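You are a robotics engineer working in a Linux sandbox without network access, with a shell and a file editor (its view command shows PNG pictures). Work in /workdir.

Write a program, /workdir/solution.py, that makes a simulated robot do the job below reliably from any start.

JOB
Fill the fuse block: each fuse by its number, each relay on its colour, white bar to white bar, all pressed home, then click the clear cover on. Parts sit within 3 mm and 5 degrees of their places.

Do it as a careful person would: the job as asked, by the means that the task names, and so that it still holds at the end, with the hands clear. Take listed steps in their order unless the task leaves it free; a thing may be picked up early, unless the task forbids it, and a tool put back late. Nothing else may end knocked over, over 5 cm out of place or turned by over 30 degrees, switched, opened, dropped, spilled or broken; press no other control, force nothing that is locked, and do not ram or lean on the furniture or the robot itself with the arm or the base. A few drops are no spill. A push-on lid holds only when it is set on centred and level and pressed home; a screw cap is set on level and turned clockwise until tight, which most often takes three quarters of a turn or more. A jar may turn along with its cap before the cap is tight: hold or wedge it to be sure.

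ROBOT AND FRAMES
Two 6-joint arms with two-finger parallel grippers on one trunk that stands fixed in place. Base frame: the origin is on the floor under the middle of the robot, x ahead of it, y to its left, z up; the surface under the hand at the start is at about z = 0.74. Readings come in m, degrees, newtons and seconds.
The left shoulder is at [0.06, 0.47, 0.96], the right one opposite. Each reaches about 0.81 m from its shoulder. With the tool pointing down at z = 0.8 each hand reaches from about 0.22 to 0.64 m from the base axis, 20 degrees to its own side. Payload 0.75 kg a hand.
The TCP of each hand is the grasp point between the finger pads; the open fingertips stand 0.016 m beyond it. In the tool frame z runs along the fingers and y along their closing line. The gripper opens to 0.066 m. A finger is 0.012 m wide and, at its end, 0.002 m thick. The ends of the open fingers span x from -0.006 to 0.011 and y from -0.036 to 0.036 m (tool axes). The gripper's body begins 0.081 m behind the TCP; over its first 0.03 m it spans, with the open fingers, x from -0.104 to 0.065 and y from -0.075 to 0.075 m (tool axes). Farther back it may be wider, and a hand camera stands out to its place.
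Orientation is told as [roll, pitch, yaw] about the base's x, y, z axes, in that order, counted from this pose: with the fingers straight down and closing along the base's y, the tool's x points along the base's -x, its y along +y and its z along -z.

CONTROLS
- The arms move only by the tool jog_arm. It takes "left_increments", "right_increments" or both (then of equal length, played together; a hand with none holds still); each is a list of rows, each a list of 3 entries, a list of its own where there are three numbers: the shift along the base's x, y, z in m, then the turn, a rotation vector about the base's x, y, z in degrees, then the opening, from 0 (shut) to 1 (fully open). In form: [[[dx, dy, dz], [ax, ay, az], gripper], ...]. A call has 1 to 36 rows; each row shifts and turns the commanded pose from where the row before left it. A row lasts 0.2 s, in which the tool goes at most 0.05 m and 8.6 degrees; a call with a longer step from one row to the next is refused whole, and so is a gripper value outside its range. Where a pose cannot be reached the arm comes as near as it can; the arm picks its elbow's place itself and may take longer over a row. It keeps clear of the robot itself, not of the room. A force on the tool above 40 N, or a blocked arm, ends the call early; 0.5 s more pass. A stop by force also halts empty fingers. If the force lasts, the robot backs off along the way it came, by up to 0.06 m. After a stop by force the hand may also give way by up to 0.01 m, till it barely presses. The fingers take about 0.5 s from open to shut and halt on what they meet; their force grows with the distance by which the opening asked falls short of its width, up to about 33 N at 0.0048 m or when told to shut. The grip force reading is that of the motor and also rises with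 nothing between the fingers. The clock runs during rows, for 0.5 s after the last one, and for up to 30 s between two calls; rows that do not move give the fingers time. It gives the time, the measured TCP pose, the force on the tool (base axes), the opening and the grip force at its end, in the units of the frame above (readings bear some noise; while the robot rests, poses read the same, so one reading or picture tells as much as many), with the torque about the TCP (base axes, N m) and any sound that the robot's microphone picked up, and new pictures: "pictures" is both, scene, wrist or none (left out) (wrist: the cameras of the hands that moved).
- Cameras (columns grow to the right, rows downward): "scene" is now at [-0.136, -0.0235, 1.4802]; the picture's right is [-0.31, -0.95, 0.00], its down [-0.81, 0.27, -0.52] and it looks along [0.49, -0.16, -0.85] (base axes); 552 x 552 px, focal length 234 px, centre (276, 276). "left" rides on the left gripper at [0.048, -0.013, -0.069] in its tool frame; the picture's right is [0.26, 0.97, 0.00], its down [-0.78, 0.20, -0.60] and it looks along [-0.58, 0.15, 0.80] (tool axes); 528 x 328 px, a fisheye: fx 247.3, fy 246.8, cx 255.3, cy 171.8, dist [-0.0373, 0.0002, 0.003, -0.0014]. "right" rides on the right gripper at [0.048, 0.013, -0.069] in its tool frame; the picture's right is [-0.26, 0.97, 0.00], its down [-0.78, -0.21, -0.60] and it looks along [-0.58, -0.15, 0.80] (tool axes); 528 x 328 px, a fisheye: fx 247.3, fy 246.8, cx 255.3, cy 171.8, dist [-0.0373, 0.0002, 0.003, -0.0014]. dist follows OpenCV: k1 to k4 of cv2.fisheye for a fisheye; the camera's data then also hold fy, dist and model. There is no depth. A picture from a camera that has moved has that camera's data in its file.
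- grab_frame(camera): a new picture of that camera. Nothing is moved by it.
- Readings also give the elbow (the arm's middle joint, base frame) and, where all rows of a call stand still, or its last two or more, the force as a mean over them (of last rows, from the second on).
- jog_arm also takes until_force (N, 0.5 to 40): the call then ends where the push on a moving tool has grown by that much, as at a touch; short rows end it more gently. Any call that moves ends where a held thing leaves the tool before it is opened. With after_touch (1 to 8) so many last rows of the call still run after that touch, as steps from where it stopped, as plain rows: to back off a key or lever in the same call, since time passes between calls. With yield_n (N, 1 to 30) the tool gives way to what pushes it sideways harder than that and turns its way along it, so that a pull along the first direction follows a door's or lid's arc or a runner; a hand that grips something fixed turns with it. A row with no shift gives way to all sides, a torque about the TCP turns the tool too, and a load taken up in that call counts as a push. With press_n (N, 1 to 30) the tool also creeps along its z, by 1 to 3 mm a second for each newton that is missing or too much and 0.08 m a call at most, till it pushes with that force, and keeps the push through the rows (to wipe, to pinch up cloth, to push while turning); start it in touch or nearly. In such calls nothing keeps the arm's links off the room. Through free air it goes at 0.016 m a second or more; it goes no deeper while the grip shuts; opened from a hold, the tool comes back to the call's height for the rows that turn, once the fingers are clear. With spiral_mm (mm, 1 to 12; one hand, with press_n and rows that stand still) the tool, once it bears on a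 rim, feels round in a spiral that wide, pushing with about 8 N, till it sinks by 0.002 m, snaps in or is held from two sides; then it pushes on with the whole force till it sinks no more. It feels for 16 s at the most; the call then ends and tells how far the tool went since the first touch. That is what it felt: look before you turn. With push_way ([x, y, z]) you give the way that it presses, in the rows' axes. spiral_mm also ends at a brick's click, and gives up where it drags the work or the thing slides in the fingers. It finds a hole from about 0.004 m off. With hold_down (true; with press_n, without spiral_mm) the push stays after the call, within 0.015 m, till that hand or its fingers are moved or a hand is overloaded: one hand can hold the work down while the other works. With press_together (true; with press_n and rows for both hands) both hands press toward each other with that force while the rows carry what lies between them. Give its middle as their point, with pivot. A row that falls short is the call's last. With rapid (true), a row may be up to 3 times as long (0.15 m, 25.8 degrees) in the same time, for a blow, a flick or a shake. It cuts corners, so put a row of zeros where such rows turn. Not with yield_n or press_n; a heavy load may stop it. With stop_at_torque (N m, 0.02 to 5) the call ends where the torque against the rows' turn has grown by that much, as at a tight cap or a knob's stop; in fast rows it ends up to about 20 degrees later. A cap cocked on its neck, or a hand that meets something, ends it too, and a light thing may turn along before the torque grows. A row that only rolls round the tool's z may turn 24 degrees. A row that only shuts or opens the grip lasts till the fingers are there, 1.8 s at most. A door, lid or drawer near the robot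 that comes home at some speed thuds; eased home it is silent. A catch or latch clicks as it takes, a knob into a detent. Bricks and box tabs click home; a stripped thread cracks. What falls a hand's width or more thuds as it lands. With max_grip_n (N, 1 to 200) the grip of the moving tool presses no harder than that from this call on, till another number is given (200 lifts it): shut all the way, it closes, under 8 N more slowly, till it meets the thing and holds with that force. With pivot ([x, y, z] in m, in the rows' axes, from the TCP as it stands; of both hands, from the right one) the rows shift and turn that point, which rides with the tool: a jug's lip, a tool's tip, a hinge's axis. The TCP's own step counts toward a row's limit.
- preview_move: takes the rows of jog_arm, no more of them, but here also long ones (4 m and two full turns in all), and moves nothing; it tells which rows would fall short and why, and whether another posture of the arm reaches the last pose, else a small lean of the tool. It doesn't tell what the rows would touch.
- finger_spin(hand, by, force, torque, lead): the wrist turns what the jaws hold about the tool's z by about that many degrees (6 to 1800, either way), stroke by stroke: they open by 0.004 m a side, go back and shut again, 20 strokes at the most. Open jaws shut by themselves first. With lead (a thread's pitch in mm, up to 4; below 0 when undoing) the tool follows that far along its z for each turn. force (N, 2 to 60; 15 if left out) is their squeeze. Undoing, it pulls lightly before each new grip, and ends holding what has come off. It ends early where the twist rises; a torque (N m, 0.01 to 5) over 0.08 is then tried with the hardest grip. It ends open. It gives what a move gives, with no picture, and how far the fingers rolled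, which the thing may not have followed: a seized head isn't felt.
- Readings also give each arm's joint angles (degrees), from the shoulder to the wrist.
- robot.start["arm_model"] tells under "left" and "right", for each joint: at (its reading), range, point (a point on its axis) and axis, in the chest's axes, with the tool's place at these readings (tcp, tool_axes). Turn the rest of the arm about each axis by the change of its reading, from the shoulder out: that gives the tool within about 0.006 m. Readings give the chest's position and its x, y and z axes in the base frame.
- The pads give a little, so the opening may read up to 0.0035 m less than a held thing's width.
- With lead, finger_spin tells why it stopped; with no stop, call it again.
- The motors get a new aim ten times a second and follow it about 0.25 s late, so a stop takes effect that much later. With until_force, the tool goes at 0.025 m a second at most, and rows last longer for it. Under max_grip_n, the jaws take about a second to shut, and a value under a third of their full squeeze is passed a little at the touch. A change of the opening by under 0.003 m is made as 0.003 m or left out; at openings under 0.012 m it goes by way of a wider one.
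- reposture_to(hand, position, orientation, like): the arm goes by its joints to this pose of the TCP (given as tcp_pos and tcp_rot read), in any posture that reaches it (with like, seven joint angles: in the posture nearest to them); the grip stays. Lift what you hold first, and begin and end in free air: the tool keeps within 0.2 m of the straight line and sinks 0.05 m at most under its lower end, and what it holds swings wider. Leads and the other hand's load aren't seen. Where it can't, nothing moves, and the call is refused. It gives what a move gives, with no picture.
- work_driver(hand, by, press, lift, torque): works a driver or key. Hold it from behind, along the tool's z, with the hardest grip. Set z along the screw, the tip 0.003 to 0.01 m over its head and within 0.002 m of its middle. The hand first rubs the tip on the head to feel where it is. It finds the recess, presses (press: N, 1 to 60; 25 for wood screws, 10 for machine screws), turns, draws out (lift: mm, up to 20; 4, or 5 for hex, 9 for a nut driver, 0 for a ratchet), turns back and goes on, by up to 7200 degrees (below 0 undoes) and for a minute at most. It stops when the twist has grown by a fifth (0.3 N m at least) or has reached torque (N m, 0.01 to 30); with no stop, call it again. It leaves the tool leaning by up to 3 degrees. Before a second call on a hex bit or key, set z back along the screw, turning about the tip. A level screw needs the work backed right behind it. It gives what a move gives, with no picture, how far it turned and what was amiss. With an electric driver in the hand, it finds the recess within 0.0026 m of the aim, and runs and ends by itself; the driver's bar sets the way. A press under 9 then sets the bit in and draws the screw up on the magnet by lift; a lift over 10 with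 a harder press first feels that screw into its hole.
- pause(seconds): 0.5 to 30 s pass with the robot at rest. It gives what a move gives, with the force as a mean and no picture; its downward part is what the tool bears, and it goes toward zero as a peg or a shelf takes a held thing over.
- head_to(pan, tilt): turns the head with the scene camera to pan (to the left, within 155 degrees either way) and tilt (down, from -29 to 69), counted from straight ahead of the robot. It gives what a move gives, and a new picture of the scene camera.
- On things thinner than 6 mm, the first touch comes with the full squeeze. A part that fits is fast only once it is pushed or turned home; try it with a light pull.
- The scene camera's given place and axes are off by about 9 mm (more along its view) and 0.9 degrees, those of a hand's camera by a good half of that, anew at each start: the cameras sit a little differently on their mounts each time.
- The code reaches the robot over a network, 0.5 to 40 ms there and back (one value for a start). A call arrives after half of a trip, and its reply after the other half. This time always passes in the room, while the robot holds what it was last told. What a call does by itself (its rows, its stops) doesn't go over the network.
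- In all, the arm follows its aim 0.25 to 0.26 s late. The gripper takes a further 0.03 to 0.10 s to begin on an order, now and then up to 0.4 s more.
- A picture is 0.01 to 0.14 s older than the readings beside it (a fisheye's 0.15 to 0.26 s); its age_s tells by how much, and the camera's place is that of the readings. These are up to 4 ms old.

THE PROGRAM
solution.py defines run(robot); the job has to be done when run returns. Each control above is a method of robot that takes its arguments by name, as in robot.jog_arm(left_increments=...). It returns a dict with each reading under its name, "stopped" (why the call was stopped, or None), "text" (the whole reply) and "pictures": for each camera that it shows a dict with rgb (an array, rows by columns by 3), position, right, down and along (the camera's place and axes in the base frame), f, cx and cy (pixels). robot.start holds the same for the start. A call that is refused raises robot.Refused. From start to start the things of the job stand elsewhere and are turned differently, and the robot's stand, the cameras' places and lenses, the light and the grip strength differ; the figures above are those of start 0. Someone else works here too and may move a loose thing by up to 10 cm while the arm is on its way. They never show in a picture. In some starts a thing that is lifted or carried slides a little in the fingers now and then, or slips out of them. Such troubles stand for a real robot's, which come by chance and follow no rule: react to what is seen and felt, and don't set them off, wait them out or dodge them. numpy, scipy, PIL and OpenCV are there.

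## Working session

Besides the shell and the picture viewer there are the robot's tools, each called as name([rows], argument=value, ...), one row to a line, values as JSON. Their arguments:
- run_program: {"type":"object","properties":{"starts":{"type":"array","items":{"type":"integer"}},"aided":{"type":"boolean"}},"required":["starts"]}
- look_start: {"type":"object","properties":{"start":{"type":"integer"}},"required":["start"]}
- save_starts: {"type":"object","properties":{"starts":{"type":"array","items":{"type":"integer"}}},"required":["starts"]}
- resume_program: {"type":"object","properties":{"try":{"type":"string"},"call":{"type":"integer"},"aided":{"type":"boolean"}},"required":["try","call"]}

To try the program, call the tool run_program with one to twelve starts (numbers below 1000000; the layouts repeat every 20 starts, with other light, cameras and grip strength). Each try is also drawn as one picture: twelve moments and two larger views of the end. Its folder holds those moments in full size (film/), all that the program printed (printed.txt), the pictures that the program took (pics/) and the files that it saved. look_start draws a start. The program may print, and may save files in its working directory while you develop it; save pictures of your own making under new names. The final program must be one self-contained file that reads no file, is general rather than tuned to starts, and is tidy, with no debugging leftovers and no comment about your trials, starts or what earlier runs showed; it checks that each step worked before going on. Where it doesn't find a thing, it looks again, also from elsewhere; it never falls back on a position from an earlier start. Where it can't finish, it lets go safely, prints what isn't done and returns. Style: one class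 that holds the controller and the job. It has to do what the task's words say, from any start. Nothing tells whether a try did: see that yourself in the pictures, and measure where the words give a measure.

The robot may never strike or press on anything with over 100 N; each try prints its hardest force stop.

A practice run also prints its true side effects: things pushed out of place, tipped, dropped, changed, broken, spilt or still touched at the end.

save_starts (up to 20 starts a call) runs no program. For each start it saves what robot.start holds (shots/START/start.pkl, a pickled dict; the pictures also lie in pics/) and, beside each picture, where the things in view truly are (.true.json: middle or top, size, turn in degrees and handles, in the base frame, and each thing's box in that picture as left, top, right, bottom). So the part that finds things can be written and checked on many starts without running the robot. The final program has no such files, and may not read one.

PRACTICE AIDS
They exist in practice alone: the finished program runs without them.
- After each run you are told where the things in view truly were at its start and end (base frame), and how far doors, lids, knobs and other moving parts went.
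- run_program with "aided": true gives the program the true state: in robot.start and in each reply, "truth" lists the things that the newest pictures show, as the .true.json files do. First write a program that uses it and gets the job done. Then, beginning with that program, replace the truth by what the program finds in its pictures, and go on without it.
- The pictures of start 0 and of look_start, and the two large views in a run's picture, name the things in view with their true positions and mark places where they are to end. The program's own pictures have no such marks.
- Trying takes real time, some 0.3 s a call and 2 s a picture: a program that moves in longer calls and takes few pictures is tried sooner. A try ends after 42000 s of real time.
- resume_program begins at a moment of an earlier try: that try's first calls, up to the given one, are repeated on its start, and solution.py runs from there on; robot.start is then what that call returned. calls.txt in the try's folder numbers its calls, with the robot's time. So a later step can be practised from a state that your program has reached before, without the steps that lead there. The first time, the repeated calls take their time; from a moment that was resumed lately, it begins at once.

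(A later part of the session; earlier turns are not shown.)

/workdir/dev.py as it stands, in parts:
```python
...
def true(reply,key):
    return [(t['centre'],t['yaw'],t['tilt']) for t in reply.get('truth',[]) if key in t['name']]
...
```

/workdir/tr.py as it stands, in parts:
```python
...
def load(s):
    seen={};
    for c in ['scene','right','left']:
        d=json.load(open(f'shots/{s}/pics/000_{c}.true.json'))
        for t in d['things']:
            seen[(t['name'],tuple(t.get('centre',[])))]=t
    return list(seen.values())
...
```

```bash
cd /workdir; sed -n 1,290p src/6_job.py
```

```text
    def inspect(self, part):
        """Finds a part anew in close views from several sides of its last known place."""
        centre, back, views = part.pose[:3, 3], inverse(self.place['board']), []
        hand = min(SIDE, key=lambda h: length(shoulder(h) - centre))
        (x, y, _), home = carry(back, centre) / MM, back[:3, :3] @ (shoulder(hand) - centre)
        for sides in ((-100, 0, 100), (160, 50, -50)):
            views += self.sweep({hand: [(x, y, np.arctan2(home[1], home[0]) / DEG + side, 28, 165) for side in sides]})
            self.find_parts(views, [part], centre)
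            if part.pose is not None and part.lead > .1 and length(part.pose[:3, 3] - centre) < .04:
                return
        if part.pose is None:
            part.decoys.append(centre)
            raise RuntimeError(f'the {part.name} is not where it was')

    def follow_block(self, views, sideways, least):
        """Corrects the block's place from views of it, if it has moved by no more than some millimetres."""
        self.loosen('block', sideways, .1, .7 * sideways)
        if self.calibrate(views, ['block'], (6, 4, 3, 2, 2))['block'] < least:
            self.surveyed = False
            raise RuntimeError('the fuse block is not where it was')

    def on_board(self, T):
        return carry(inverse(self.place['board']), T[:3, 3])

    # ------------------------------------------------------------------------------------------------------- planning

    def obstacles(self, part, centre):
        """What a hand may meet near a point; the fingertips may come right down to the board and the table."""
        return [b for b in moved(shift(-2 * MM * Z), self.floor()) + self.solids(part) if gap(centre, [b]) < .13]

    def strain(self, hand, T, width, obstacles):
        """How awkward a tool pose near things is; infinite where the hand does not fit or reach."""
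        points = carry(T, hand_points(width))
        room, body = gap(points, obstacles), len(GRIPPER_BODY)
        room = min(room[:-body].min(), room[-body:].min() - 5 * MM)
        if room < 1.2 * MM:
            return np.inf
        leeway = min(self.leeway(hand, at, hand_points(width)) for at in (T, T @ LAST_LOOK, shift(HOVER * Z) @ T))
        if leeway < 4 * DEG:
            return np.inf
        return (max(0, 3 - room / MM) + (leeway < 12 * DEG) + angle(-T[:3, 2], Z) / DEG / 25
                + max(0, -gap(points, moved(self.place['board'], [BEYOND])).min()) / .012)

    def grasps(self, part, hand, at, choices):
        """Those of some grasps that a hand can take on a part at a pose, with their openings and costs."""
        found, obstacles = [], self.obstacles(part, at[:3, 3])
        for grasp in choices:
            if -at[2, :3] @ grasp.tool[:3, 2] > np.cos(MOST_LEAN) and not (grasp.roll and at[2, 2] > .98):
                T = at @ grasp.tool
                again = sum(h == hand and length(untwist(inverse(T) @ F) * [50, 50, 50, 1, 1, 1]) < .5
                            for h, F in part.failed)
                for spare, cost in ((.013, 0),) if grasp.roll else ((.015, 0), (.009, .8), (.005, 2.8)):
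                    cost += grasp.cost + 4 * again + self.strain(hand, T, grasp.size + spare, obstacles)
                    if cost < np.inf:
                        found.append(Record(**{**vars(grasp), 'cost': cost}, hand=hand, opening=grasp.size + spare))
        return found

    def resting_places(self, part):
        """Free, flat places where the part could lie on its x face, best first."""
        board, shape, found = self.place['board'], SHAPE[part.kind], []
        ground, others = [TABLE, BOARD] + RACKS, moved(inverse(board), self.solids(part)[len(RACKS):])
        spots = lattice(range(-490, -100, 15), (-48, -24, -1, 24, 48), [0]).reshape(-1, 1, 3) * MM
        for yaw in range(0, 360, 30):
            R = spin(Z * yaw * DEG) @ spin(Y * 90 * DEG)
            body = CORNERS * shape.half
            under = spots + np.vstack([body, shape.pin_edges.at, body + CORNERS * 5 * MM, body + CORNERS * .018]) @ R.T
            level = np.max([np.where((np.abs(under - b.pose[:3, 3]) < b.half)[..., :2].all(-1),
                                     b.pose[2, 3] + b.half[2], -1) for b in ground], 0)
            under[..., 2] = level[:, :1] + shape.half[0]
            for spot, heights, room in zip(spots[:, 0], level, gap(under[:, :-8], others).min(1)):
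                flat = np.ptp(heights[:8]) < MM and heights[:-8].max() < heights[0] + MM
                if flat and room > .008 and (heights[0] < .01 or spot[1] < 0):
                    cost = 2 * (np.ptp(heights) > MM) + max(0, .035 - room) / .008 + length((spot + .41 * X) * [4, 16, 0])
                    T = board @ pose(R, spot + (heights[0] + shape.half[0]) * Z)
                    found.append(Record(pose=T, cost=cost + sum(4 * (length(T[:3, 3] - p) < .035) for p in self.bad_places)))
        return sorted(found, key=lambda place: place.cost)

    def plan_laying(self, part, hand, hold, places, anyhow=False):
        """The cost, the tool's pose and the part's pose at rest, for laying it where the left hand can take it."""
        best, shape = (np.inf, None, None), SHAPE[part.kind]
        opening = np.ptp(carry(hold, shape.points)[:, 1]) + .009
        for turn, fall in topples(part.kind, hold, anyhow):
            lean = angle((hold @ turn)[:3, 0], Z) - fall
            for place in places:
                if place.cost + (fall / 8 + lean / 25) / DEG + .3 >= best[0]:
                    break
                flat = place.pose @ inverse(turn)
                T = flat @ inverse(hold)
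                T = pose(spin(unit(np.cross(T[:3, 2], -Z)) * fall), flat[:3, 3]) @ shift(-flat[:3, 3]) @ T
                if joints(hand, T) is None:
                    continue
                lowest = min(carry(T @ hold, shape.points)[:, 2].min(),
                             carry(T, finger_points(opening, [0]))[..., 2].min() + MM)
                T = shift(Z * (flat[2, 3] - shape.half[0] - lowest + .5 * MM)) @ T
                cost = place.cost + fall / 8 / DEG + self.strain(hand, T, opening, self.obstacles(part, flat[:3, 3]))
                if cost < best[0] and (anyhow or any(g.cost < 7 for g in self.grasps(
                        part, 'left', place.pose, DIRECT_GRASPS[part.kind, 'left']))):
                    best = cost, T, flat
        return best

    def plan(self, part):
        """The best grasp on a part: one that leads on to its socket, or else one from which it can be laid down anew."""
        options = [g for hand in SIDE for g in self.grasps(part, hand, part.pose, DIRECT_GRASPS[part.kind, hand])]
        if min((g.cost for g in options), default=np.inf) > 8:
            places = self.resting_places(part)
            for hand in SIDE:
                ways = []
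                for grasp in self.grasps(part, hand, part.pose, [g for g in GRASPS[part.kind] if g.serves != hand]):
                    hold = between_pads(inverse(grasp.tool), SHAPE[part.kind].points)
                    ways += [(grasp.cost + fall / 8 / DEG, hold, grasp) for _, fall in topples(part.kind, hold)]
                for least, hold, grasp in sorted(ways, key=lambda way: way[0])[:16]:
                    if all(least + 5.5 < g.cost for g in options):
                        cost = grasp.cost + 5 + self.plan_laying(part, hand, hold, places)[0]
                        options.append(Record(**{**vars(grasp), 'cost': cost}))
        return min((g for g in options if g.cost < np.inf), key=lambda g: g.cost + 2 * (g.hand == 'left'), default=None)

    def plan_drag(self, part):
        """A hand, the pose at which its fingertips rest on a part, and a way over the ground to more room; or None."""
        shape, centre = SHAPE[part.kind], part.pose[:3, 3]
        obstacles, outline = self.obstacles(part, centre), carry(part.pose, np.vstack([shape.edges.at, shape.points]))
        top, best = centre + Z * (shape.half / (np.abs(part.pose[2, :3]) + 1e-9)).min(), (np.inf, None)
        touches = [(hand, pose(R, top - R @ (TIP - np.sign(R[2, 0].round(2)) * 5 * MM * X)))
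                   for hand in SIDE for yaw in range(0, 360, 30) for lean in (-30, 0, 30)
                   for R in [spin(Z * yaw * DEG) @ spin(Y * lean * DEG) @ DOWN]]
        touches = sorted(((self.strain(hand, T, DRAG_WIDTH, obstacles), hand, T) for hand, T in touches),
                         key=lambda touch: touch[0])
        for yaw, far in lattice(range(0, 360, 15), (.04, .065)).reshape(-1, 2):
            way = self.place['board'][:3, :3] @ spin(Z * yaw * DEG) @ X * far
            room = min(gap(outline + t * way, obstacles).min() for t in (.15, .3, .5, .75, 1))
            if room < min(gap(outline, obstacles).min(), 0) - MM or gap(centre + way, self.floor()) > .03:
                continue
            ease = min((g.cost for hand in SIDE
                        for g in self.grasps(part, hand, shift(way) @ part.pose, GRASPS[part.kind][::5])), default=20)
            for cost, hand, T in touches[:6]:
                cost += ease - room / MM + 20 * far + self.strain(hand, shift(way) @ T, DRAG_WIDTH, obstacles)
                if cost < best[0]:
                    best = cost, (hand, T, way)
        return best[1]

    # ------------------------------------------------------------------------------------------------------- handling

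    def take(self, hand, T, size, bite):
        """Brings the open fingers from a little way back to a pose and shuts them on a thing of some size."""
        opening, near = OPEN * self.grip[hand], T @ shift(-(bite + 4 * MM) * Z)
        self.glide(hand, T @ shift(-HOVER * Z))
        self.glide(hand, near)
        self.settle(hand, near, 1.2 * MM)
        trouble = 'the fingers met something on their way'
        if self.feed(hand, T, T[:3, 2]) < 4 * MM:
            self.fingers(hand, 0)
            if self.grips(hand, size):
                return
            trouble = 'the fingers did not shut on the right thing'
            self.fingers(hand, opening)
        self.glide(hand, T @ shift(-HOVER * Z))
        raise RuntimeError(trouble)

    def grips(self, hand, size):
        return -3.7 * MM < self.width(hand) - size < 1.5 * MM

    def note_hold(self, hand, part, size, direct, views):
        """Notes how a hand holds a part that it has just seen in some views."""
        shape = SHAPE[part.kind]
        self.held[hand] = Record(part=part, size=size, direct=direct, points=shape.points, boxes=shape.boxes, tries=0,
                                 hold=between_pads(inverse(self.tool(hand)) @ part.pose, shape.points),
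                                 bars=bar_evidence(views, part.pose) + [.15, 0, 0, 0])

    def check_grip(self, hand):
        held = self.held[hand]
        if held and not self.grips(hand, held.size):
            self.held[hand], self.surveyed = None, False
            raise RuntimeError(f'the {held.part.name if held.part else "cover"} has slipped from the {hand} hand')

    def check_hold(self, hand, bar=False):
        """Looks where the part lies between the fingers now, and if asked where its bar is; gives the view."""
        held, view = self.held[hand], self.look(hand)
        self.check_grip(hand)
        tool = view.eye @ inverse(self.mount[hand])
        T, score = refit([view], held.part, tool @ held.hold, tool[:3, 1], (1.2, .3, .3, .5), [])
        if score > .48:
            held.hold = inverse(tool) @ T
        held.bars += bar * bar_evidence([view], tool @ held.hold)
        return view

    def drag(self, part, hand, T, way):
        """Rests the fingertips on a part and draws it a little way over the ground."""
        self.park(OTHER[hand])
        self.grip[hand] = DRAG_WIDTH / OPEN
        self.travel(hand, T @ shift(-HOVER * Z))
        self.glide(hand, shift(4 * MM * Z) @ T)
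        self.settle(hand, shift(4 * MM * Z) @ T, 1.2 * MM)
        for t in (0, 0, .2, .4, .6, .8, 1, 1.1):
            self.bear(hand, shift(way * t) @ T, 8)
        self.glide(hand, shift(HOVER * Z) @ self.tool(hand))
        part.pose = shift(way) @ part.pose

    def lift(self, hand):
        """Lifts what the fingers have just shut on; a part that is wedged in a rack is wiggled out."""
        start = self.tool(hand)
        for _ in range(5):
            if self.feed(hand, shift(Z * (self.tool(hand)[2, 3] - start[2, 3] + .013)) @ start, Z) < 4 * MM:
                return self.glide(hand, shift(HOVER * Z) @ start, step=6 * MM)
            self.surveyed = self.held[hand].direct = False
            self.bear(hand, start, -20, WIGGLE)
        self.bear(hand, start, 0)
        self.release(hand)
        raise RuntimeError('the part is stuck')

    def pick(self, part, grasp):
        hand, T = grasp.hand, part.pose @ grasp.tool
        self.park(OTHER[hand])
        self.grip[hand] = grasp.opening / OPEN
        part.failed.append((hand, T))
        self.travel(hand, T @ LAST_LOOK)
        views = [self.look(hand)]
        seen, score = refit(views, part, part.pose, Z, (2, .3, .5, 3), self.solids(part))
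        if score < .3:
            raise RuntimeError(f'the {part.name} is not where it was')
        part.pose = seen
        self.take(hand, seen @ grasp.tool, grasp.size, grasp.bite)
        self.note_hold(hand, part, grasp.size, grasp.serves == hand, views)
        off = inverse(self.socket(part)) @ seen
        if self.held[hand].direct and length(off[:2, 3]) < 3 * MM and off[2, 3] < 8 * MM and off[2, 2] > .98:
            self.seat_part(hand, shift(-off[2, 3] * Z) @ self.tool(hand), again=True)
        else:
            self.lift(hand)
            part.pose = None
            self.check_hold(hand, bar=True)
            part.failed.pop()

    def release(self, hand):
        """Opens the fingers a little and draws them back."""
        self.fingers(hand, self.held[hand].size + .008)
        self.held[hand] = None
        self.glide(hand, self.tool(hand) @ shift(-HOVER * Z), step=6 * MM)

    def put_down(self, hand, T):
        self.glide(hand, shift(8 * MM * Z) @ T)
        self.settle(hand, shift(8 * MM * Z) @ T, 2 * MM)
        self.feed(hand, T, -Z)
        self.release(hand)

    def lay(self, hand):
        """Lays the part in a hand flat at a free place, if may be where the left hand can take it from the side."""
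        held, part = self.held[hand], self.held[hand].part
        self.park(OTHER[hand])
        places = self.resting_places(part)
        for look in (True, False):
            _, T, flat = self.plan_laying(part, hand, held.hold, places)
            if T is None:
                _, T, flat = self.plan_laying(part, hand, held.hold, places, anyhow=True)
            if T is None:
                raise RuntimeError(f'there is no place to lay the {part.name} down')
            self.bad_places.append(flat[:3, 3])
            self.travel(hand, shift(.035 * Z) @ T)
            self.bad_places.pop()
            if look:
                before = held.hold
                self.check_hold(hand)
                if length(untwist(inverse(before) @ held.hold) * [1, 1, 1, .025, .025, .025]) < 2 * MM:
                    break
        self.bad_places.append(flat[:3, 3])
        self.put_down(hand, T)
        self.bad_places.pop()
        part.pose = flat

    def hand_over(self):
        """The right hand takes the part from the top while the left holds it from the side."""
        held, part = self.held['left'], self.held['left'].part
        half = SHAPE[part.kind].half
        self.check_hold('left', bar=True)
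        turn = max(QUARTER_TURNS, key=lambda t: (held.hold @ t)[2, 0])
        meeting = MEETING @ inverse(turn)
        self.travel('left', meeting @ inverse(held.hold))
        self.check_hold('left')
        part.pose = self.tool('left') @ held.hold
        grasp, size = turn @ FROM_THE_TOP, 2 * half @ np.abs(turn[:3, 0])
        self.grip['right'] = (size + .013) / OPEN
        try:
            self.travel('right', part.pose @ grasp @ shift(-2 * HOVER * Z))
            views = []
            for aside in (.04, -.045, -.008):
                self.glide('right', part.pose @ grasp @ shift([aside, 0, -HOVER]))
                views.append(self.look('right'))
            part.pose, score = refit(views, part, part.pose, meeting[:3, :3] @ turn[:3, 1], (3, 3, .7, 1), [])
            if score < .35:
                raise RuntimeError(f'the right hand does not see the {part.name}')
            self.take('right', part.pose @ grasp, size, half[2])
            self.note_hold('right', part, size, True, views)
            self.fingers('left', held.size + .016)
```

```bash
cd /workdir; sed -n 291,545p src/6_job.py; cat src/7_end.py; cat trial.py
```

```text
            self.held['left'] = None
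        finally:
            part.pose = None
            self.glide('right', self.tool('right') @ shift(-1.5 * HOVER * Z))
        self.park('left')

    def bear(self, hand, home, force, swings=()):
        """Presses straight down over a pose, through the joints' give, while the wrist goes through some swings.

        Gives the tool's height over that pose, and whether something clicked.
        """
        T = shift(Z * (self.tool(hand)[2, 3] - home[2, 3])) @ home
        q = self.solve(hand, T)
        screws, way = chain(hand, q)[1], (self.solve(hand, shift(-np.copysign(.01, force) * Z) @ T) - q) / (.1 * DEG)
        q = q - self.offset[hand] - force * (screws[:3] + np.cross(screws[3:].T, T[:3, 3]).T)[2] / JOINT_STIFFNESS
        self.send(hand, [self.lead(hand, q + swing, way) for swing in [0, *swings, 0]], still=1)
        heard = ' '.join(line for line in self.reply['text'].split('\n') if 'heard' in line)
        return self.tool(hand)[2, 3] - home[2, 3], 'snap' in heard or 'click' in heard

    def feel_in(self, hand, home, depth):
        """Sets the held thing on the rim of its place, some depth above home, and feels round till it sinks in.

        Gives whether it went in, and whether it has clicked already. A thing that has slid down in the fingers touches
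        early and may be in although the hand is still high; only its click tells that.
        """
        T = shift(Z * (depth + 3 * MM)) @ home
        early = self.feed(hand, T, -Z)
        if early < 1.5 * MM:
            self.settle(hand, T, .8 * MM)
            self.glide(hand, shift(Z * (depth - MM)) @ home, step=1.5 * MM)
        if early < .01:
            presses = [(6, ()), (11, ())] + [p for size in (3.5, 5, 6.5) for p in ((6, size * SPIRAL), (11, ()))]
            for force, swings in presses + [(22, ()), (32, ())]:
                height, clicked = self.bear(hand, home, force, swings)
                if clicked or height < depth - 4.5 * MM and force < 20:
                    return True, clicked
        self.glide(hand, shift(Z * (depth + .04)) @ home, step=6 * MM)
        return False, False

    def press_home(self, hand, home, clicked, again):
        """Presses ever harder till the held thing clicks, then lets it go; gives whether it is home.

        A thing that is pressed again may have clicked before: it is home if it is right down under a firm push.
        """
        for force in (14, 18, 23, 28, 34, 42):
            if not clicked:
                height, clicked = self.bear(hand, home, force)
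                if height < -6 * MM and not clicked:
                    self.surveyed = False
                    raise RuntimeError('there is no socket under the hand')
                clicked = clicked or again and force > 40 and height < 1.5 * MM
        self.bear(hand, home, 20)
        self.bear(hand, home, 0)
        self.release(hand)
        return clicked

    def seat(self, held):
        """The tool's pose with the held thing at home; all but a relay go in either way round."""
        home = self.socket(held.part) if held.part else self.place['block'] @ shift(COVER_SEAT * Z)
        turns = [QUARTER_TURNS[held.bars.argmax()]] if held.part and held.part.kind == 'relay' else QUARTER_TURNS[::2]
        return min((home @ inverse(held.hold @ turn) for turn in turns), key=lambda T: abs(self.solve('right', T)[5]))

    def seat_part(self, hand, home, clicked=False, again=False):
        part = self.held[hand].part
        part.pose = None
        part.seated = self.press_home(hand, home, clicked, again)
        part.checked, part.pose = part.seated and again, self.socket(part)
        if not part.seated:
            part.failed.append((None, None))
            raise RuntimeError(f'the {part.name} did not click home')

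    def insert(self):
        """Feels the part in the right hand into its socket and presses it home."""
        hand, held = 'right', self.held['right']
        part, pins = held.part, SHAPE[held.part.kind].pin_length
        self.park('left')
        self.travel(hand, shift(Z * (pins + .04)) @ self.seat(held))
        self.follow_block([self.check_hold(hand)], .7, .18)
        self.glide(hand, shift(Z * (pins + .01)) @ self.seat(held))
        self.follow_block([self.check_hold(hand)], .5, 0)
        entered, clicked = self.feel_in(hand, self.seat(held), pins)
        if not entered:
            held.bars[held.bars.argmax()] -= .4
            raise RuntimeError(f'the {part.name} did not find its socket')
        self.seat_part(hand, self.seat(held), clicked)

    def check_seats(self):
        """Looks whether every part sits level and right down in its socket."""
        views = self.sweep({'right': BLOCK_LOOKS}, self.on_board(self.place['block']))
        self.follow_block(views, 1, .2)
        for part in self.parts:
            if not part.checked:
                T, score = refit(views, part, self.socket(part), Z, (1, 3, 2, 2), self.solids(part)[len(RACKS):])
                off = untwist(inverse(self.socket(part)) @ T)
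                part.seated = part.checked = score > .4 and length(off[:3]) < 2.2 * MM and length(off[3:]) < 4 * DEG
                if not part.seated:
                    print(f'The {part.name} does not look seated.')
                    part.failed.append((None, None))

    def fit_cover(self, views, T, axis, spreads, reaches):
        R, p, score = fit(views, T[None, :3, :3], T[None, :3, 3], stiffness(axis @ T[None, :3, :3], *spreads), reaches,
                          by_edges(COVER_EDGES, None, self.solids()))
        return pose(R[0], p[0]), score[0]

    def find_cover(self):
        """Looks for the cover on the board beside the block, then on the block and further afield."""
        best, least = None, .42
        for x, y in ((.24, 0), self.on_board(self.place['block'])[:2], (.24, .12)):
            views = self.sweep({'right': COVER_LOOKS}, np.array([x, y, COVER_HEIGHT]))
            for level in (0, -.012, .02, .034, .052):
                rough = scan_cover(views, self.place['board'] @ shift([x, y, COVER_HEIGHT + level]), .24)
                T, score = self.fit_cover(views, rough, Z, (4, 5, 6, 3) if level > 0 else (4, .3, .2, 3),
                                          (6, 5, 4, 3, 2, 2))
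                beside = length(T[:2, 3] - self.place['block'][:2, 3]) > .1
                if beside == (level <= 0) and score - .06 * (level > 0) > least:
                    best, least = T, score
            if best is not None:
                return best
        raise RuntimeError('the cover is not found')

    def close_cover(self):
        """Takes the cover by its handle and clicks it onto the block."""
        hand, size, cover = 'right', 2 * COVER[1].half[1], self.find_cover()
        grasp = min((gripping(-Z, side * Y, 3 * MM * Z) for side in (-1, 1)),
                    key=lambda g: abs(self.solve(hand, cover @ g)[5]))
        self.grip[hand] = (size + .02) / OPEN
        self.travel(hand, cover @ grasp @ LAST_LOOK)
        cover, score = self.fit_cover([self.look(hand)], cover, Z, (1.5, .2, .1, 1), (5, 4, 3, 2, 2))
        if score < .25:
            raise RuntimeError('the cover is not where it was')
        self.take(hand, cover @ grasp, size, .013)
        points = carry(COVER[0].pose, CORNERS * COVER[0].half)
        held = self.held[hand] = Record(part=None, size=size, boxes=COVER, points=points, origin=self.tool(hand),
                                        hold=between_pads(inverse(self.tool(hand)) @ cover, points))
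        off = untwist(inverse(self.seat(held)) @ self.tool(hand))
        again, clicked = length(off[:2]) < 4 * MM and abs(off[2]) < 8 * MM, False
        if not again:
            self.travel(hand, shift(.05 * Z) @ self.seat(held))
            view = self.look(hand)
            self.check_grip(hand)
            tool = view.eye @ inverse(self.mount[hand])
            T, score = self.fit_cover([view], tool @ held.hold, tool[:3, 1], (1.5, .3, .3, 3), (8, 6, 4, 3, 2))
            if score > .42:
                held.hold = inverse(tool) @ T
            entered, clicked = self.feel_in(hand, self.seat(held), .014)
            if not entered:
                self.surveyed = False
                raise RuntimeError('the cover did not go over the block')
        if not self.press_home(hand, self.seat(held), clicked, again):
            raise RuntimeError('the cover did not click home')
        home = self.place['block'] @ shift(COVER_SEAT * Z)
        views = self.sweep({hand: COVER_LOOKS}, self.on_board(home))
        T, score = self.fit_cover(views, home, Z, (1.5, 1.5, .7, .7), (6, 5, 4, 3, 2, 2))
        off = untwist(inverse(home) @ T)
        self.covered = again or score > .35 and length(off[:3]) < 4 * MM and length(off[3:]) < 3 * DEG
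        if not self.covered:
            raise RuntimeError('the cover does not look seated')

    def put_away(self, hand):
        """Lays down the part in a hand, or puts the cover back where it stood."""
        if self.held[hand].part:
            self.lay(hand)
        else:
            self.travel(hand, shift(.02 * Z) @ self.held[hand].origin)
            self.put_down(hand, self.held[hand].origin)

    # --------------------------------------------------------------------------------------------------------- the job

    def go_on_with(self, hand):
        """Takes what a hand holds one stage nearer to its socket."""
        held = self.held[hand]
        held.tries += 1
        if held.tries > 3:
            held.part.failed.append((None, None))
        if not held.direct or held.tries > 3:
            self.lay(hand)
        elif hand == 'left':
            self.hand_over()
        else:
            self.insert()

    def fetch(self, part):
        if part.failed or part.pose[2, 2] < .999:
            self.inspect(part)
        grasp = self.plan(part)
        drag = (grasp is None or grasp.cost > 9 and len(part.failed) % 3 == 2) and self.plan_drag(part)
        if grasp and not drag:
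            return self.pick(part, grasp)
        part.failed.append((None, None))
        if not drag:
            raise RuntimeError(f'the {part.name} cannot be grasped as it lies')
        self.drag(part, *drag)

    def step(self):
        """Does what comes next."""
        for hand in SIDE:
            self.check_grip(hand)
        hand = next((hand for hand in SIDE if self.held[hand]), None)
        left = sorted((part for part in self.parts if not part.seated), key=lambda part: len(part.failed) // 2)
        known = [part for part in left if part.pose is not None]
        if hand and not self.held[hand].part:
            self.put_away(hand)
        elif not self.surveyed:
            self.survey()
        elif hand:
            self.go_on_with(hand)
        elif known:
            self.fetch(known[0])
        elif left:
            self.surveyed = False
            raise RuntimeError('not found: ' + ', '.join(part.name for part in left))
        elif not all(part.checked for part in self.parts):
            self.check_seats()
        else:
            self.close_cover()

    def recover(self):
        """Lifts both hands clear and makes their aims known again."""
        for hand in SIDE:
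            rise = self.lift_to_safety(hand, self.tool(hand))[2, 3] - self.tool(hand)[2, 3]
            if rise > 0:
                with suppress(RuntimeError):
                    self.send(hand, [shift(Z * (rise + .005)) @ self.aim[hand]])
            self.reposture(hand, self.told(hand))

    def attempt(self, action, *arguments):
        """Runs an action, and frees the arms if it fails; gives whether it worked."""
        try:
            action(*arguments)
            return True
        except (RuntimeError, self.robot.Refused) as trouble:
            print(f'Setback: {trouble}.')
            self.setbacks += 1
            if action != self.recover:
                self.attempt(self.recover)
            return False

    def run(self):
        for hand in SIDE:
            self.attempt(self.reposture, hand, PARKED[hand])
        for _ in range(MOST_STEPS):
            if self.covered or self.setbacks >= MOST_SETBACKS:
                break
            self.attempt(self.step)
        for hand in SIDE:
            for action in (self.put_away, self.put_away, self.release):
                if self.held[hand]:
                    self.attempt(action, hand)
            self.attempt(self.park, hand)
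        undone = [part.name for part in self.parts if not part.seated] if self.parts else ['fuses and relays']
        print('The block is filled and covered.' if self.covered else 'Not in place: ' + ', '.join(undone + ['cover']))


def run(robot):
    FuseBlockJob(robot).run()
"""Dev wrapper round the job: logs, pickles the state before each step, saves overlay crops."""
import sys,pickle,time,os,traceback
import job as J
from job import *
from dev import *
from t_fit import show
LOG=None
def log(*a):
    global LOG
    if LOG is None: LOG=open('log.txt','w')
    print(*a,file=LOG,flush=True)
def d6(A,B):
    v=untwist(inverse(A)@B); return '%s %s'%(np.round(v[:3]/MM,1),np.round(v[3:]/DEG,1))
class LogSpy(Spy):
    def __getattr__(s,name):
        def call(**kw):
            r=getattr(s._r,name)(**kw); s.n+=1; pickle.dump((name,kw,{k:v for k,v in r.items() if k not in('pictures','truth')}),s.f); s.f.flush()
            if r.get('truth'): s.truth=r['truth']
            odd=[l for l in r.get('text','').split('\n') if l.strip() and not l.startswith(PLAIN) and 'picture' not in l[:40]]
            odd=[l for l in odd if 'heard: snap' not in l]
            if odd: log('   [%d]'%s.n,' | '.join(odd)[:260])
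            return r
        return call
    truth=[]
_refit=J.refit
CUR=None
def refit(views,part,T,axis,spreads,screens):
    view=views[-1]; U,sc=_refit(views,part,T,axis,spreads,screens); n=CUR.robot.n; who=sys._getframe(1).f_code.co_name
    log('   refit',n,who,'sc %.2f'%sc,d6(T,U),CUR.true_of(part,U),'was',CUR.true_of(part,T)[4:].replace('tilt','t'))
    os.makedirs('crops',exist_ok=True); im=show(view,part.kind,U,200,.034); cv2.putText(im,'%d %s %.2f'%(n,who[:7],sc),(2,12),0,.45,(255,255,255)); cv2.imwrite('crops/%04d.png'%n,im)
    pickle.dump(([Record(**{**vars(v),'maps':{}}) for v in views],part,T,axis,spreads,screens,who,[t for k,t in true_parts(CUR.robot.truth) if k==part.name]),open('crops/%04d.pkl'%n,'wb'))
    return U,sc
J.refit=refit
class Trial(FuseBlockJob):
    stop_after=999
    def true_of(s,part,T):
        c=carry(T,[0,0,-SHAPE[part.kind].pin_length/2]); ts=[t for n,t in true_parts(s.robot.truth) if n==part.name]
        if not ts: return ''
        t=min(ts,key=lambda t:length(c-t['centre'])); return 'err %s tilt %.0f/%d'%(np.round((c-t['centre'])/MM,1),np.arccos(min(1,T[2,2]))/DEG,t['tilt'])
    def step(s):
        global CUR; CUR=s
        s.nsteps=getattr(s,'nsteps',0)+1
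        if not hasattr(s,'bad_places'): s.bad_places=[]
        if s.nsteps>s.stop_after: s.setbacks=999; return
        r=s.robot; s.robot=None; pickle.dump(s,open('st_%04d.pkl'%r.n,'wb')); s.robot=r
        try: super().step()
        except Exception as e: log('!!',r.n,repr(e)); raise
    def plan(s,part):
        from t_plan import describe
        g=super().plan(part); log('  plan',part.name,np.round(part.pose[:3,3]/MM),'lead %.2f'%part.lead,s.true_of(part,part.pose),'NONE' if g is None else '%s %s c%.1f lean%.0f sz%.0f+%.0f roll%d bite%.0f'%(g.hand[0],'direct' if g.serves==g.hand else 'LAY',g.cost,angle(-(part.pose@g.tool)[:3,2],Z)/DEG,g.size*1000,(g.opening-g.size)*1000,g.roll,g.bite*1000)); return g
    def take(s,hand,T,size,bite):
        try: super().take(hand,T,size,bite)
        finally: log('   take',s.robot.n,d6(T,s.tool(hand)),'w %.1f'%(s.width(hand)/MM),'F',s.force(hand))
    def force(s,hand): return np.array(s.reply[hand+'_contact_force'])
    def follow_block(s,views,*a):
        view=views[0]; B=s.place['block']; e=view.eye; super().follow_block(views,*a); log('   block',d6(inverse(e)@B,inverse(view.eye)@s.place['block']),'share %.2f'%s.share['block'])
    def calibrate(s,*a,**k):
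        s.share=super().calibrate(*a,**k); return s.share
    def feed(s,hand,T,way):
        n=s.robot.n; r=super().feed(hand,T,way); log('   feed',s.robot.n,'n%d'%(s.robot.n-n),d6(T,s.tool(hand))); return r
    def find_parts(s,views,missing,around=None):
        super().find_parts(views,missing,around)
        for p in missing: log('   found',p.name,'NONE' if p.pose is None else '%s lead %.2f %s'%(np.round(p.pose[:3,3]/MM),p.lead,s.true_of(p,p.pose)))
        os.makedirs('finds',exist_ok=True); pickle.dump(([Record(**{**vars(v),'maps':{}}) for v in views],[p.number for p in missing],around,s.robot.truth),open('finds/%04d.pkl'%s.robot.n,'wb'))
    def bear(s,hand,home,force,circle=()):
        r=super().bear(hand,home,force,circle); H=s.held[hand].hold if s.held[hand] else np.eye(4); v=untwist(s.tool(hand)@inverse(home)); p=(s.tool(hand)@H)[:3,3]-(home@H)[:3,3]
        log('   bear',s.robot.n,force,'%.1f'%(np.abs(circle).max()*220) if len(circle) else '',np.round(p/MM,1),np.round(v[3:]/DEG,1),'F',np.round(s.force(hand)),'CLICK' if r[1] else ''); return r
    def feel_in(s,hand,home,depth):
        h=s.held[hand]
        if h.part and h.part.kind=='relay': log('   bars',np.round(h.bars*100))
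        return super().feel_in(hand,home,depth)
    def fit_cover(s,views,T,*a):
        U,sc=super().fit_cover(views,T,*a); t=[t for t in s.robot.truth if 'cover' in t['name']]; n=s.robot.n
        log('   cover',n,'sc %.2f'%sc,d6(T,U),'err %s yaw %.1f/%s'%(np.round((carry(U,[0,0,-.016])-t[0]['centre'])/MM,1),np.arctan2(U[1,0],U[0,0])/DEG,t[0]['yaw']) if t else '')
        os.makedirs('covers',exist_ok=True); pickle.dump(([Record(**{**vars(v),'maps':{}}) for v in views],T,U,a,s.solids()),open('covers/%04d.pkl'%n,'wb'))
        return U,sc
def _wrap(name):
    def f(s,*a,**k):
        log('%s %d t=%.0f'%(name,s.robot.n,s.reply.get('time',0)),*[x.name if hasattr(x,'name') else x for x in a if hasattr(x,'name') or isinstance(x,str)])
        return getattr(FuseBlockJob,name)(s,*a,**k)
    setattr(Trial,name,f)
for n in ('survey','inspect','pick','drag','examine','lay','hand_over','insert','check_seats','close_cover'):
    if hasattr(FuseBlockJob,n): _wrap(n)
def go(robot,state=None):
    spy=LogSpy(robot)
    try:
        if state:
            s=pickle.load(open('/workdir/runs/'+state,'rb')); s.robot=spy; spy.n=int(state[-8:-4]); s.reply=robot.start; s.nsteps=0; s.setbacks=0
            keep=s.reposture; n=[2]
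            def skip(h,T):
                n[0]-=1
                if n[0]<0: keep(h,T)
            s.reposture=skip; Trial.__getstate__=lambda s:{k:v for k,v in vars(s).items() if k!='reposture'}
        else: s=Trial(spy)
        s.run(); print('end t=%.0f calls %d cpu %.0f'%(s.reply['time'],spy.n,time.process_time()))
    except Exception: print(traceback.format_exc()[-900:])
```

```bash
cd /workdir; ls runs | tail -15; ls runs/028_start127 | head -30; grep -n -i "capac" -r runs/028_start127/*.txt runs/028_start127/*.json 2>/dev/null | cut -c1-300 | head; python3 - <<'E'
from tr import *
t=load(7)
for x in t: print(x['name'], x.get('centre'), x.get('size'), x.get('yaw'))
E
```

```text
025_start102
026_start102
027_start102
028_start120
028_start121
028_start122
028_start123
028_start126
028_start127
028_start129
028_start130
028_start132
028_start133
028_start136
028_start138
calls.pkl
calls.txt
covers
crops
film
film.png
finds
log.txt
pics
printed.txt
solution.py
st_0002.pkl
st_0034.pkl
st_0050.pkl
st_0057.pkl
st_0076.pkl
st_0098.pkl
st_0119.pkl
st_0134.pkl
st_0141.pkl
st_0160.pkl
st_0181.pkl
st_0198.pkl
st_0213.pkl
st_0229.pkl
st_0251.pkl
st_0259.pkl
st_0278.pkl
st_0298.pkl
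st_0317.pkl
fuse block [0.346, -0.125, 0.769] [0.22, 0.122, 0.034] -91.0
blue cube relay [0.392, 0.133, 0.772] [0.028, 0.028, 0.037] -91.0
grey cube relay [0.484, -0.024, 0.754] [0.028, 0.028, 0.037] 8.0
green cube relay [0.463, 0.187, 0.759] [0.028, 0.028, 0.037] 11.0
brown cube relay [0.391, 0.083, 0.772] [0.028, 0.028, 0.037] 179.0
thirty amp fuse [0.298, 0.157, 0.771] [0.009, 0.029, 0.034] -91.0
twenty amp fuse [0.297, 0.095, 0.771] [0.009, 0.029, 0.034] -91.0
fifty amp fuse [0.297, 0.064, 0.771] [0.009, 0.029, 0.034] -91.0
sixty amp fuse [0.337, 0.202, 0.756] [0.009, 0.029, 0.034] -71.0
twenty amp fuse [0.296, 0.033, 0.771] [0.009, 0.029, 0.034] -91.0
forty amp fuse [0.298, 0.126, 0.771] [0.009, 0.029, 0.034] -91.0
clear fuse cover [0.339, -0.361, 0.784] [0.187, 0.091, 0.064] -91.0
blue work board [0.342, -0.124, 0.753] [0.69, 0.2, 0.026] -91.0
sponge [0.515, 0.09, 0.756] None None
lithium cell [0.502, -0.15, 0.749] [0.065, 0.018, 0.018] -78.0
spliced wire with shrink sleeve [0.522, -0.025, 0.743] [0.14, 0.006, 0.006] -76.0
```

```bash
cd /workdir; cat lg.sh; grep -v "bear\|feed\|block\|found" runs/028_start127/log.txt | cut -c1-170 | sed -n 1,200p | grep -n "" | grep -i "plan\|pick\|!!\|lay\|\[.*\] \|inspect" | grep -v refit | grep -v take | head -70
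```

```text
#!/bin/sh
# compact log: lg.sh RUN [from-line] [count]
sed -e 's/the commanded pose now lies on the row.s line, as far along as the tool got//; s/the force on the tool changed by as much as was asked/touch/; s/the commanded pose is now the measured one//; s/  */ /g; s/\[ /[/g; s/ \]/]/g; s/check_hold/hold/' runs/$1/log.txt | tail -n +${2:-1} | head -${3:-60} | cut -c1-${4:-230}
2:  plan green fuse [297. 155. 776.] lead 0.16 err [-1.3 -1.7 -1.2] tilt 0/0 l LAY c10.2 lean35 sz29+15 roll0 bite14
3:pick 34 t=73 green fuse
7:lay 50 t=108 left
9:inspect 57 t=122 green fuse
10:  plan green fuse [345. 287. 744.] lead 0.35 err [-1.3 -1.8  0.1] tilt 90/88 l direct c2.9 lean0 sz29+15 roll0 bite7
11:pick 63 t=138 green fuse
23:  plan yellow fuse [296.  93. 776.] lead 0.18 err [-1.2 -1.8 -1.2] tilt 0/0 l LAY c10.2 lean35 sz29+15 roll0 bite14
24:pick 119 t=215 yellow fuse
28:lay 134 t=241 left
30:inspect 141 t=255 yellow fuse
31:  plan yellow fuse [345. 285. 744.] lead 0.36 err [-1.9 -1.6  0.2] tilt 90/88 l direct c2.9 lean0 sz29+15 roll0 bite7
32:pick 147 t=270 yellow fuse
44:  plan red fuse [295.  62. 776.] lead 0.24 err [-1.6 -1.8 -1.1] tilt 0/0 r direct c2.2 lean0 sz8+15 roll0 bite11
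45:pick 198 t=336 red fuse
52:inspect 229 t=371 blue fuse
53:  plan blue fuse [334. 206. 756.] lead 0.33 err [-1.  -1.9  0.2] tilt 90/88 l LAY c11.8 lean15 sz34+15 roll0 bite11
54:pick 236 t=390 blue fuse
58:lay 251 t=423 left
60:inspect 259 t=438 blue fuse
61:  plan blue fuse [347. 289. 744.] lead 0.34 err [-0.8 -0.9  0.2] tilt 90/88 l direct c2.9 lean0 sz29+15 roll0 bite7
62:pick 265 t=455 blue fuse
74:  plan yellow fuse [295.  31. 776.] lead 0.21 err [-1.1 -1.7 -1.1] tilt 0/0 r direct c1.2 lean0 sz8+15 roll0 bite11
75:pick 317 t=522 yellow fuse
82:  plan orange fuse [296. 124. 776.] lead 0.17 err [-2.  -1.8 -1.2] tilt 0/0 l LAY c10.2 lean35 sz29+15 roll0 bite14
83:pick 347 t=557 orange fuse
87:lay 362 t=581 left
89:inspect 369 t=595 orange fuse
90:  plan orange fuse [345. 286. 744.] lead 0.35 err [-1.3 -1.8  0.2] tilt 90/88 l direct c2.9 lean0 sz29+15 roll0 bite7
91:pick 375 t=610 orange fuse
103:  plan blue relay [391. 131. 778.] lead 0.34 err [-1.2 -1.4 -0. ] tilt 0/0 l LAY c10.2 lean35 sz28+15 roll0 bite21
104:pick 426 t=677 blue relay
108:lay 443 t=704 left
110:inspect 450 t=716 blue relay
111:  plan blue relay [345. 282. 754.] lead 0.49 err [-1.5 -1.4 -0. ] tilt 90/90 l direct c0.0 lean0 sz28+15 roll0 bite17
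112:pick 456 t=731 blue relay
125:inspect 508 t=800 grey relay
126:  plan grey relay [483. -31. 754.] lead 0.42 err [-1.5 -1.1 -0.1] tilt 90/90 l LAY c11.2 lean25 sz28+15 roll0 bite15
127:pick 514 t=812 grey relay
131:lay 535 t=841 left
133:inspect 544 t=854 grey relay
134:  plan grey relay [346. 289. 754.] lead 0.51 err [-1.7 -0.9 -0.1] tilt 90/90 l direct c0.0 lean0 sz28+15 roll0 bite17
135:pick 550 t=869 grey relay
148:inspect 609 t=944 green relay
149:  plan green relay [457. 180. 761.] lead 0.40 err [-0.7 -1.8 -0.4] tilt 68/68 l direct c7.3 lean23 sz28+13 roll15 bite21
150:pick 616 t=963 green relay
153:!! 630 RuntimeError('the fingers did not shut on the right thing')
154:inspect 633 t=980 green relay
155:  plan green relay [457. 180. 761.] lead 0.38 err [-1.  -0.8 -0.5] tilt 68/68 l LAY c9.0 lean20 sz28+15 roll0 bite15
156:pick 639 t=995 green relay
160:lay 654 t=1018 left
162:inspect 661 t=1028 green relay
163:  plan green relay [345. 288. 754.] lead 0.44 err [-0.8 -1.5 -0.1] tilt 90/90 l direct c0.0 lean0 sz28+15 roll0 bite17
164:pick 667 t=1043 green relay
177:  plan brown relay [389.  81. 778.] lead 0.31 err [-1.5 -1.2 -0. ] tilt 0/0 l LAY c10.2 lean35 sz28+15 roll0 bite21
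178:pick 726 t=1121 brown relay
182:lay 744 t=1153 left
184:inspect 752 t=1165 brown relay
185:  plan brown relay [344. 285. 754.] lead 0.41 err [-1.1 -0.6 -0.1] tilt 90/90 l direct c0.0 lean0 sz28+15 roll0 bite17
186:pick 758 t=1180 brown relay
```

```bash
cd /workdir; grep -i -o "[^{]*capac[^}]*" -r shots/7/ --include=*.json | cut -c1-300 | head -3; grep -i capac alltruth.txt | head -20; python3 - <<'E'
import pickle,glob,numpy as np
for f in sorted(glob.glob('runs/028_start127/finds/*.pkl')):
    v,_,_,truth=pickle.load(open(f,'rb')) if False else (None,None,None,None)
    break
import trial
for f in sorted(glob.glob('runs/028_start127/finds/*.pkl')):
    truth=pickle.load(open(f,'rb'))[3]
    print(f[-8:],[(t['name'][:9],t['centre']) for t in truth if 'capac' in t['name']])
E
```

```text
0034.pkl [('dead capa', [0.655, 0.22, 0.762])]
0063.pkl []
0147.pkl []
0236.pkl []
0265.pkl []
0375.pkl []
0456.pkl []
0514.pkl []
0550.pkl []
0616.pkl [('dead capa', [0.655, 0.22, 0.762])]
0639.pkl [('dead capa', [0.624, 0.226, 0.762])]
0667.pkl [('dead capa', [0.624, 0.226, 0.762])]
0758.pkl [('dead capa', [0.624, 0.226, 0.762])]
```

View /workdir/runs/028_start127/film.png

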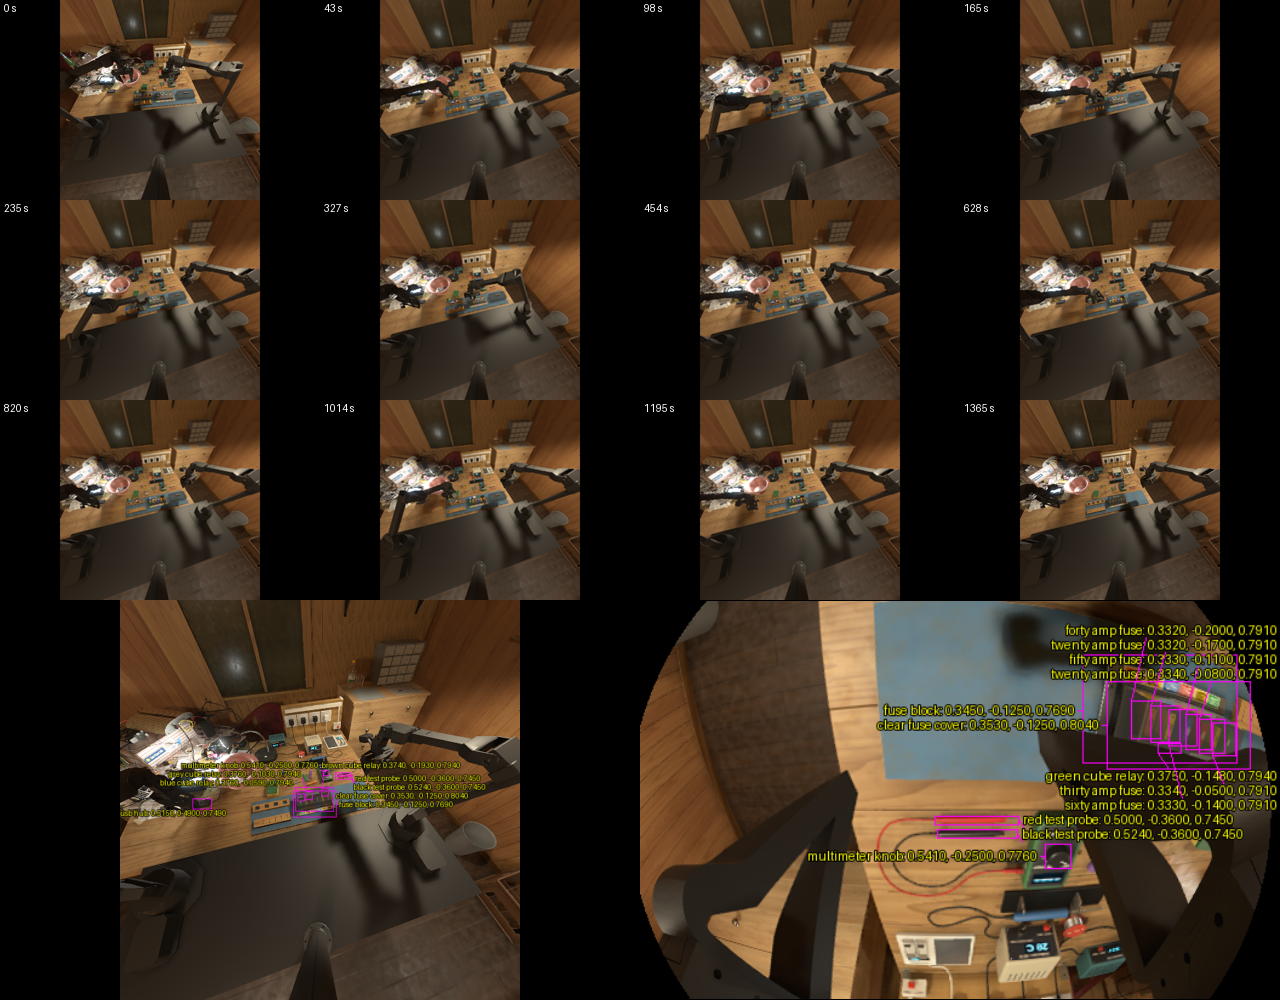

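```bash
cd /workdir; sed -n 148,160p <(grep -v "bear\|block\|found" runs/028_start127/log.txt) >/dev/null; grep -n "^inspect 609" runs/028_start127/log.txt; ./lg.sh 028_start127 $(grep -n "^inspect 609" runs/028_start127/log.txt | cut -d: -f1) 16 170; ls runs/028_start127/pics | grep png | awk -F_ '$1>=605 && $1<=645' | tr '\n' ' '; cat vc.py; python3 - <<'E'
import pickle,trial
for f in ('0034','0616','0639'):
    truth=pickle.load(open(f'runs/028_start127/finds/{f}.pkl','rb'))[3]
    print(f,[(t['name'],t['centre'],t.get('size')) for t in truth if t['centre'][0]>.47 and t['centre'][1]>-.1])
E
```

```text
291:inspect 609 t=944 green relay
inspect 609 t=944 green relay
 found green relay [457. 180. 761.] lead 0.40 err [-0.7 -1.8 -0.4] tilt 68/68
 plan green relay [457. 180. 761.] lead 0.40 err [-0.7 -1.8 -0.4] tilt 68/68 l direct c7.3 lean23 sz28+13 roll15 bite21
pick 616 t=963 green relay
 refit 619 pick sc 0.83 [-0.3 0.2 0.5] [1.1 0.6 0.8] err [-1.5 -1.9 -0.5] tilt 67/68 was [-0.7 -1.8 -0.4] t 68/68
 feed 627 n6 [2.2 0.3 0.5] [-0.4 0.1 0.2]
 take 630 [-0.1 0.4 -49.7] [0.1 -0. 0.2] w 40.8 F [-0.3 -0.2 -5.3]
!! 630 RuntimeError('the fingers did not shut on the right thing')
inspect 633 t=980 green relay
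 found green relay [457. 180. 761.] lead 0.38 err [-1. -0.8 -0.5] tilt 68/68
 plan green relay [457. 180. 761.] lead 0.38 err [-1. -0.8 -0.5] tilt 68/68 l LAY c9.0 lean20 sz28+15 roll0 bite15
pick 639 t=995 green relay
 refit 641 pick sc 0.73 [0.2 -0.6 -0.] [0.3 0.1 0.3] err [-0.6 -1.3 -0.5] tilt 68/68 was [-1. -0.8 -0.5] t 68/68
 feed 648 n5 [-0.4 -0.7 1.9] [-0.1 0.1 0.2]
 take 649 [-0.4 -0.8 2.4] [0. 0.1 0.1] w 27.0 F [-6.6 4.9 3.7]
 feed 652 n3 [0.2 0.3 0.3] [-0.2 -0. -0.1]
615_left.png 616_left.png 618_left.png 621_right.png 623_right.png 625_right.png 639_right.png 641_right.png """vc.py RUN:n ... : all views of these refits with the prior (red) and the fit (overlay)"""
import pickle,sys,cv2
from job import *
from t_fit import show
ims=[]
for a in sys.argv[1:]:
    run,n=a.split(':'); views,part,T,axis,spreads,screens,who,tr=pickle.load(open(f'runs/{run}/crops/{int(n):04d}.pkl','rb'))
    U,sc=refit(views,part,T,axis,spreads,screens)
    for v in views:
        im=show(v,part.kind,U,250,.04); cv2.putText(im,'%s %s %.2f'%(a[9:],who[:7],sc),(2,12),0,.45,(255,255,255)); ims.append(im)
ims+=[ims[0]*0]*(-len(ims)%5)
cv2.imwrite('v/m.png',np.vstack([np.hstack(ims[i:i+5]) for i in range(0,len(ims),5)]))
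0034 [('grey cube relay', [0.484, -0.024, 0.754], [0.028, 0.028, 0.037]), ('scrap basin', [0.645, 0.26, 0.791], [0.29, 0.283, 0.103]), ('sponge', [0.515, 0.09, 0.756], None), ('usb hub', [0.515, 0.49, 0.749], [0.084, 0.04, 0.018]), ('memory stick', [0.515, 0.518, 0.775], [0.018, 0.008, 0.054]), ('dead capacitor', [0.655, 0.22, 0.762], [0.025, 0.025, 0.036])]
0616 [('sponge', [0.515, 0.09, 0.756], None), ('spliced wire with shrink sleeve', [0.522, -0.025, 0.743], [0.14, 0.006, 0.006]), ('scrap basin', [0.645, 0.26, 0.791], [0.29, 0.283, 0.103]), ('dead capacitor', [0.655, 0.22, 0.762], [0.025, 0.025, 0.036])]
0639 [('sponge', [0.515, 0.09, 0.756], None), ('spliced wire with shrink sleeve', [0.522, -0.025, 0.743], [0.14, 0.006, 0.006]), ('dead capacitor', [0.624, 0.226, 0.762], [0.025, 0.025, 0.036]), ('scrap circuit board', [0.631, 0.269, 0.749], [0.06, 0.042, 0.01])]
```

```bash
cd /workdir; cat tr.py | head -30; python3 - <<'E'
from tr import *
import numpy as np, collections, json, glob
D=collections.defaultdict(list)
for s in range(20):
    T={}
    for f in glob.glob(f'shots/{s}/pics/*.true.json'):
        j=json.load(open(f)); j=j if isinstance(j,list) else j.get('things',j)
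        for t in j: T[t['name']]=t
    b=T['blue work board']; a=np.radians(b['yaw']); R=np.array([[np.cos(a),np.sin(a)],[-np.sin(a),np.cos(a)]])
    for n,t in T.items():
        if 'fuse' in n or 'relay' in n or 'work board' in n: continue
        c=np.array(t.get('centre') or t.get('top')); D[n].append([*(R@(c[:2]-b['centre'][:2])),c[2],*(t.get('size') or [0,0,0]),((t.get('yaw') or 0)-b['yaw'])])
for n,v in D.items():
    v=np.array(v); print('%-32s n%2d'%(n[:32],len(v)),np.round(np.median(v[:,:6],0)*1000).astype(int),'spread',np.round(np.ptp(v[:,:2],axis=0)*1000).astype(int),'yaw %.0f'%np.median(v[:,6]))
E
```

```text
import json,glob,numpy as np
def load(s):
    seen={};
    for c in ['scene','right','left']:
        d=json.load(open(f'shots/{s}/pics/000_{c}.true.json'))
        for t in d['things']:
            seen[(t['name'],tuple(t.get('centre',[])))]=t
    return list(seen.values())
if __name__=='__main__':
  for s in range(20):
    T=load(s)
    b=[t for t in T if t['name']=='fuse block'][0]
    print('==',s,'block',b['centre'][:2],b['yaw'], 'n',sum('amp fuse' in t['name'] for t in T),sum('cube relay' in t['name'] for t in T))
    for t in T:
        if 'amp fuse' in t['name'] or 'cube relay' in t['name'] or 'cover' in t['name']:
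            c=np.array(t['centre'])-np.array(b['centre'])
            if t['tilt']==0 and abs((t['yaw']-b['yaw']+45)%90-45)<2 and 'cover' not in t['name']: 
                continue
            print('    %s rel(%.3f %.3f) abs %s yaw %d tilt %d %s'%(t['name'].split()[0]+' '+t['name'].split()[-1],c[0],c[1],t['centre'],t['yaw'],t['tilt'],t['foot_top_z']))
def board(TR):
    """rough board pose (x,y,yaw) from truth"""
    bd=[t for t in TR if t['name']=='blue work board']
    if bd: return (*bd[0]['centre'][:2],bd[0]['yaw'])
    b=[t for t in TR if t['name']=='fuse block'][0]
    f=[t for t in TR if 'amp fuse' in t['name'] and t['tilt']==0 and abs(t['yaw']+90)<3]
    return (np.mean([t['centre'][0] for t in f])+.05,b['centre'][1],f[0]['yaw'])Traceback (most recent call last):
  File "<stdin>", line 9, in <module>
KeyError: 'blue work board'
```

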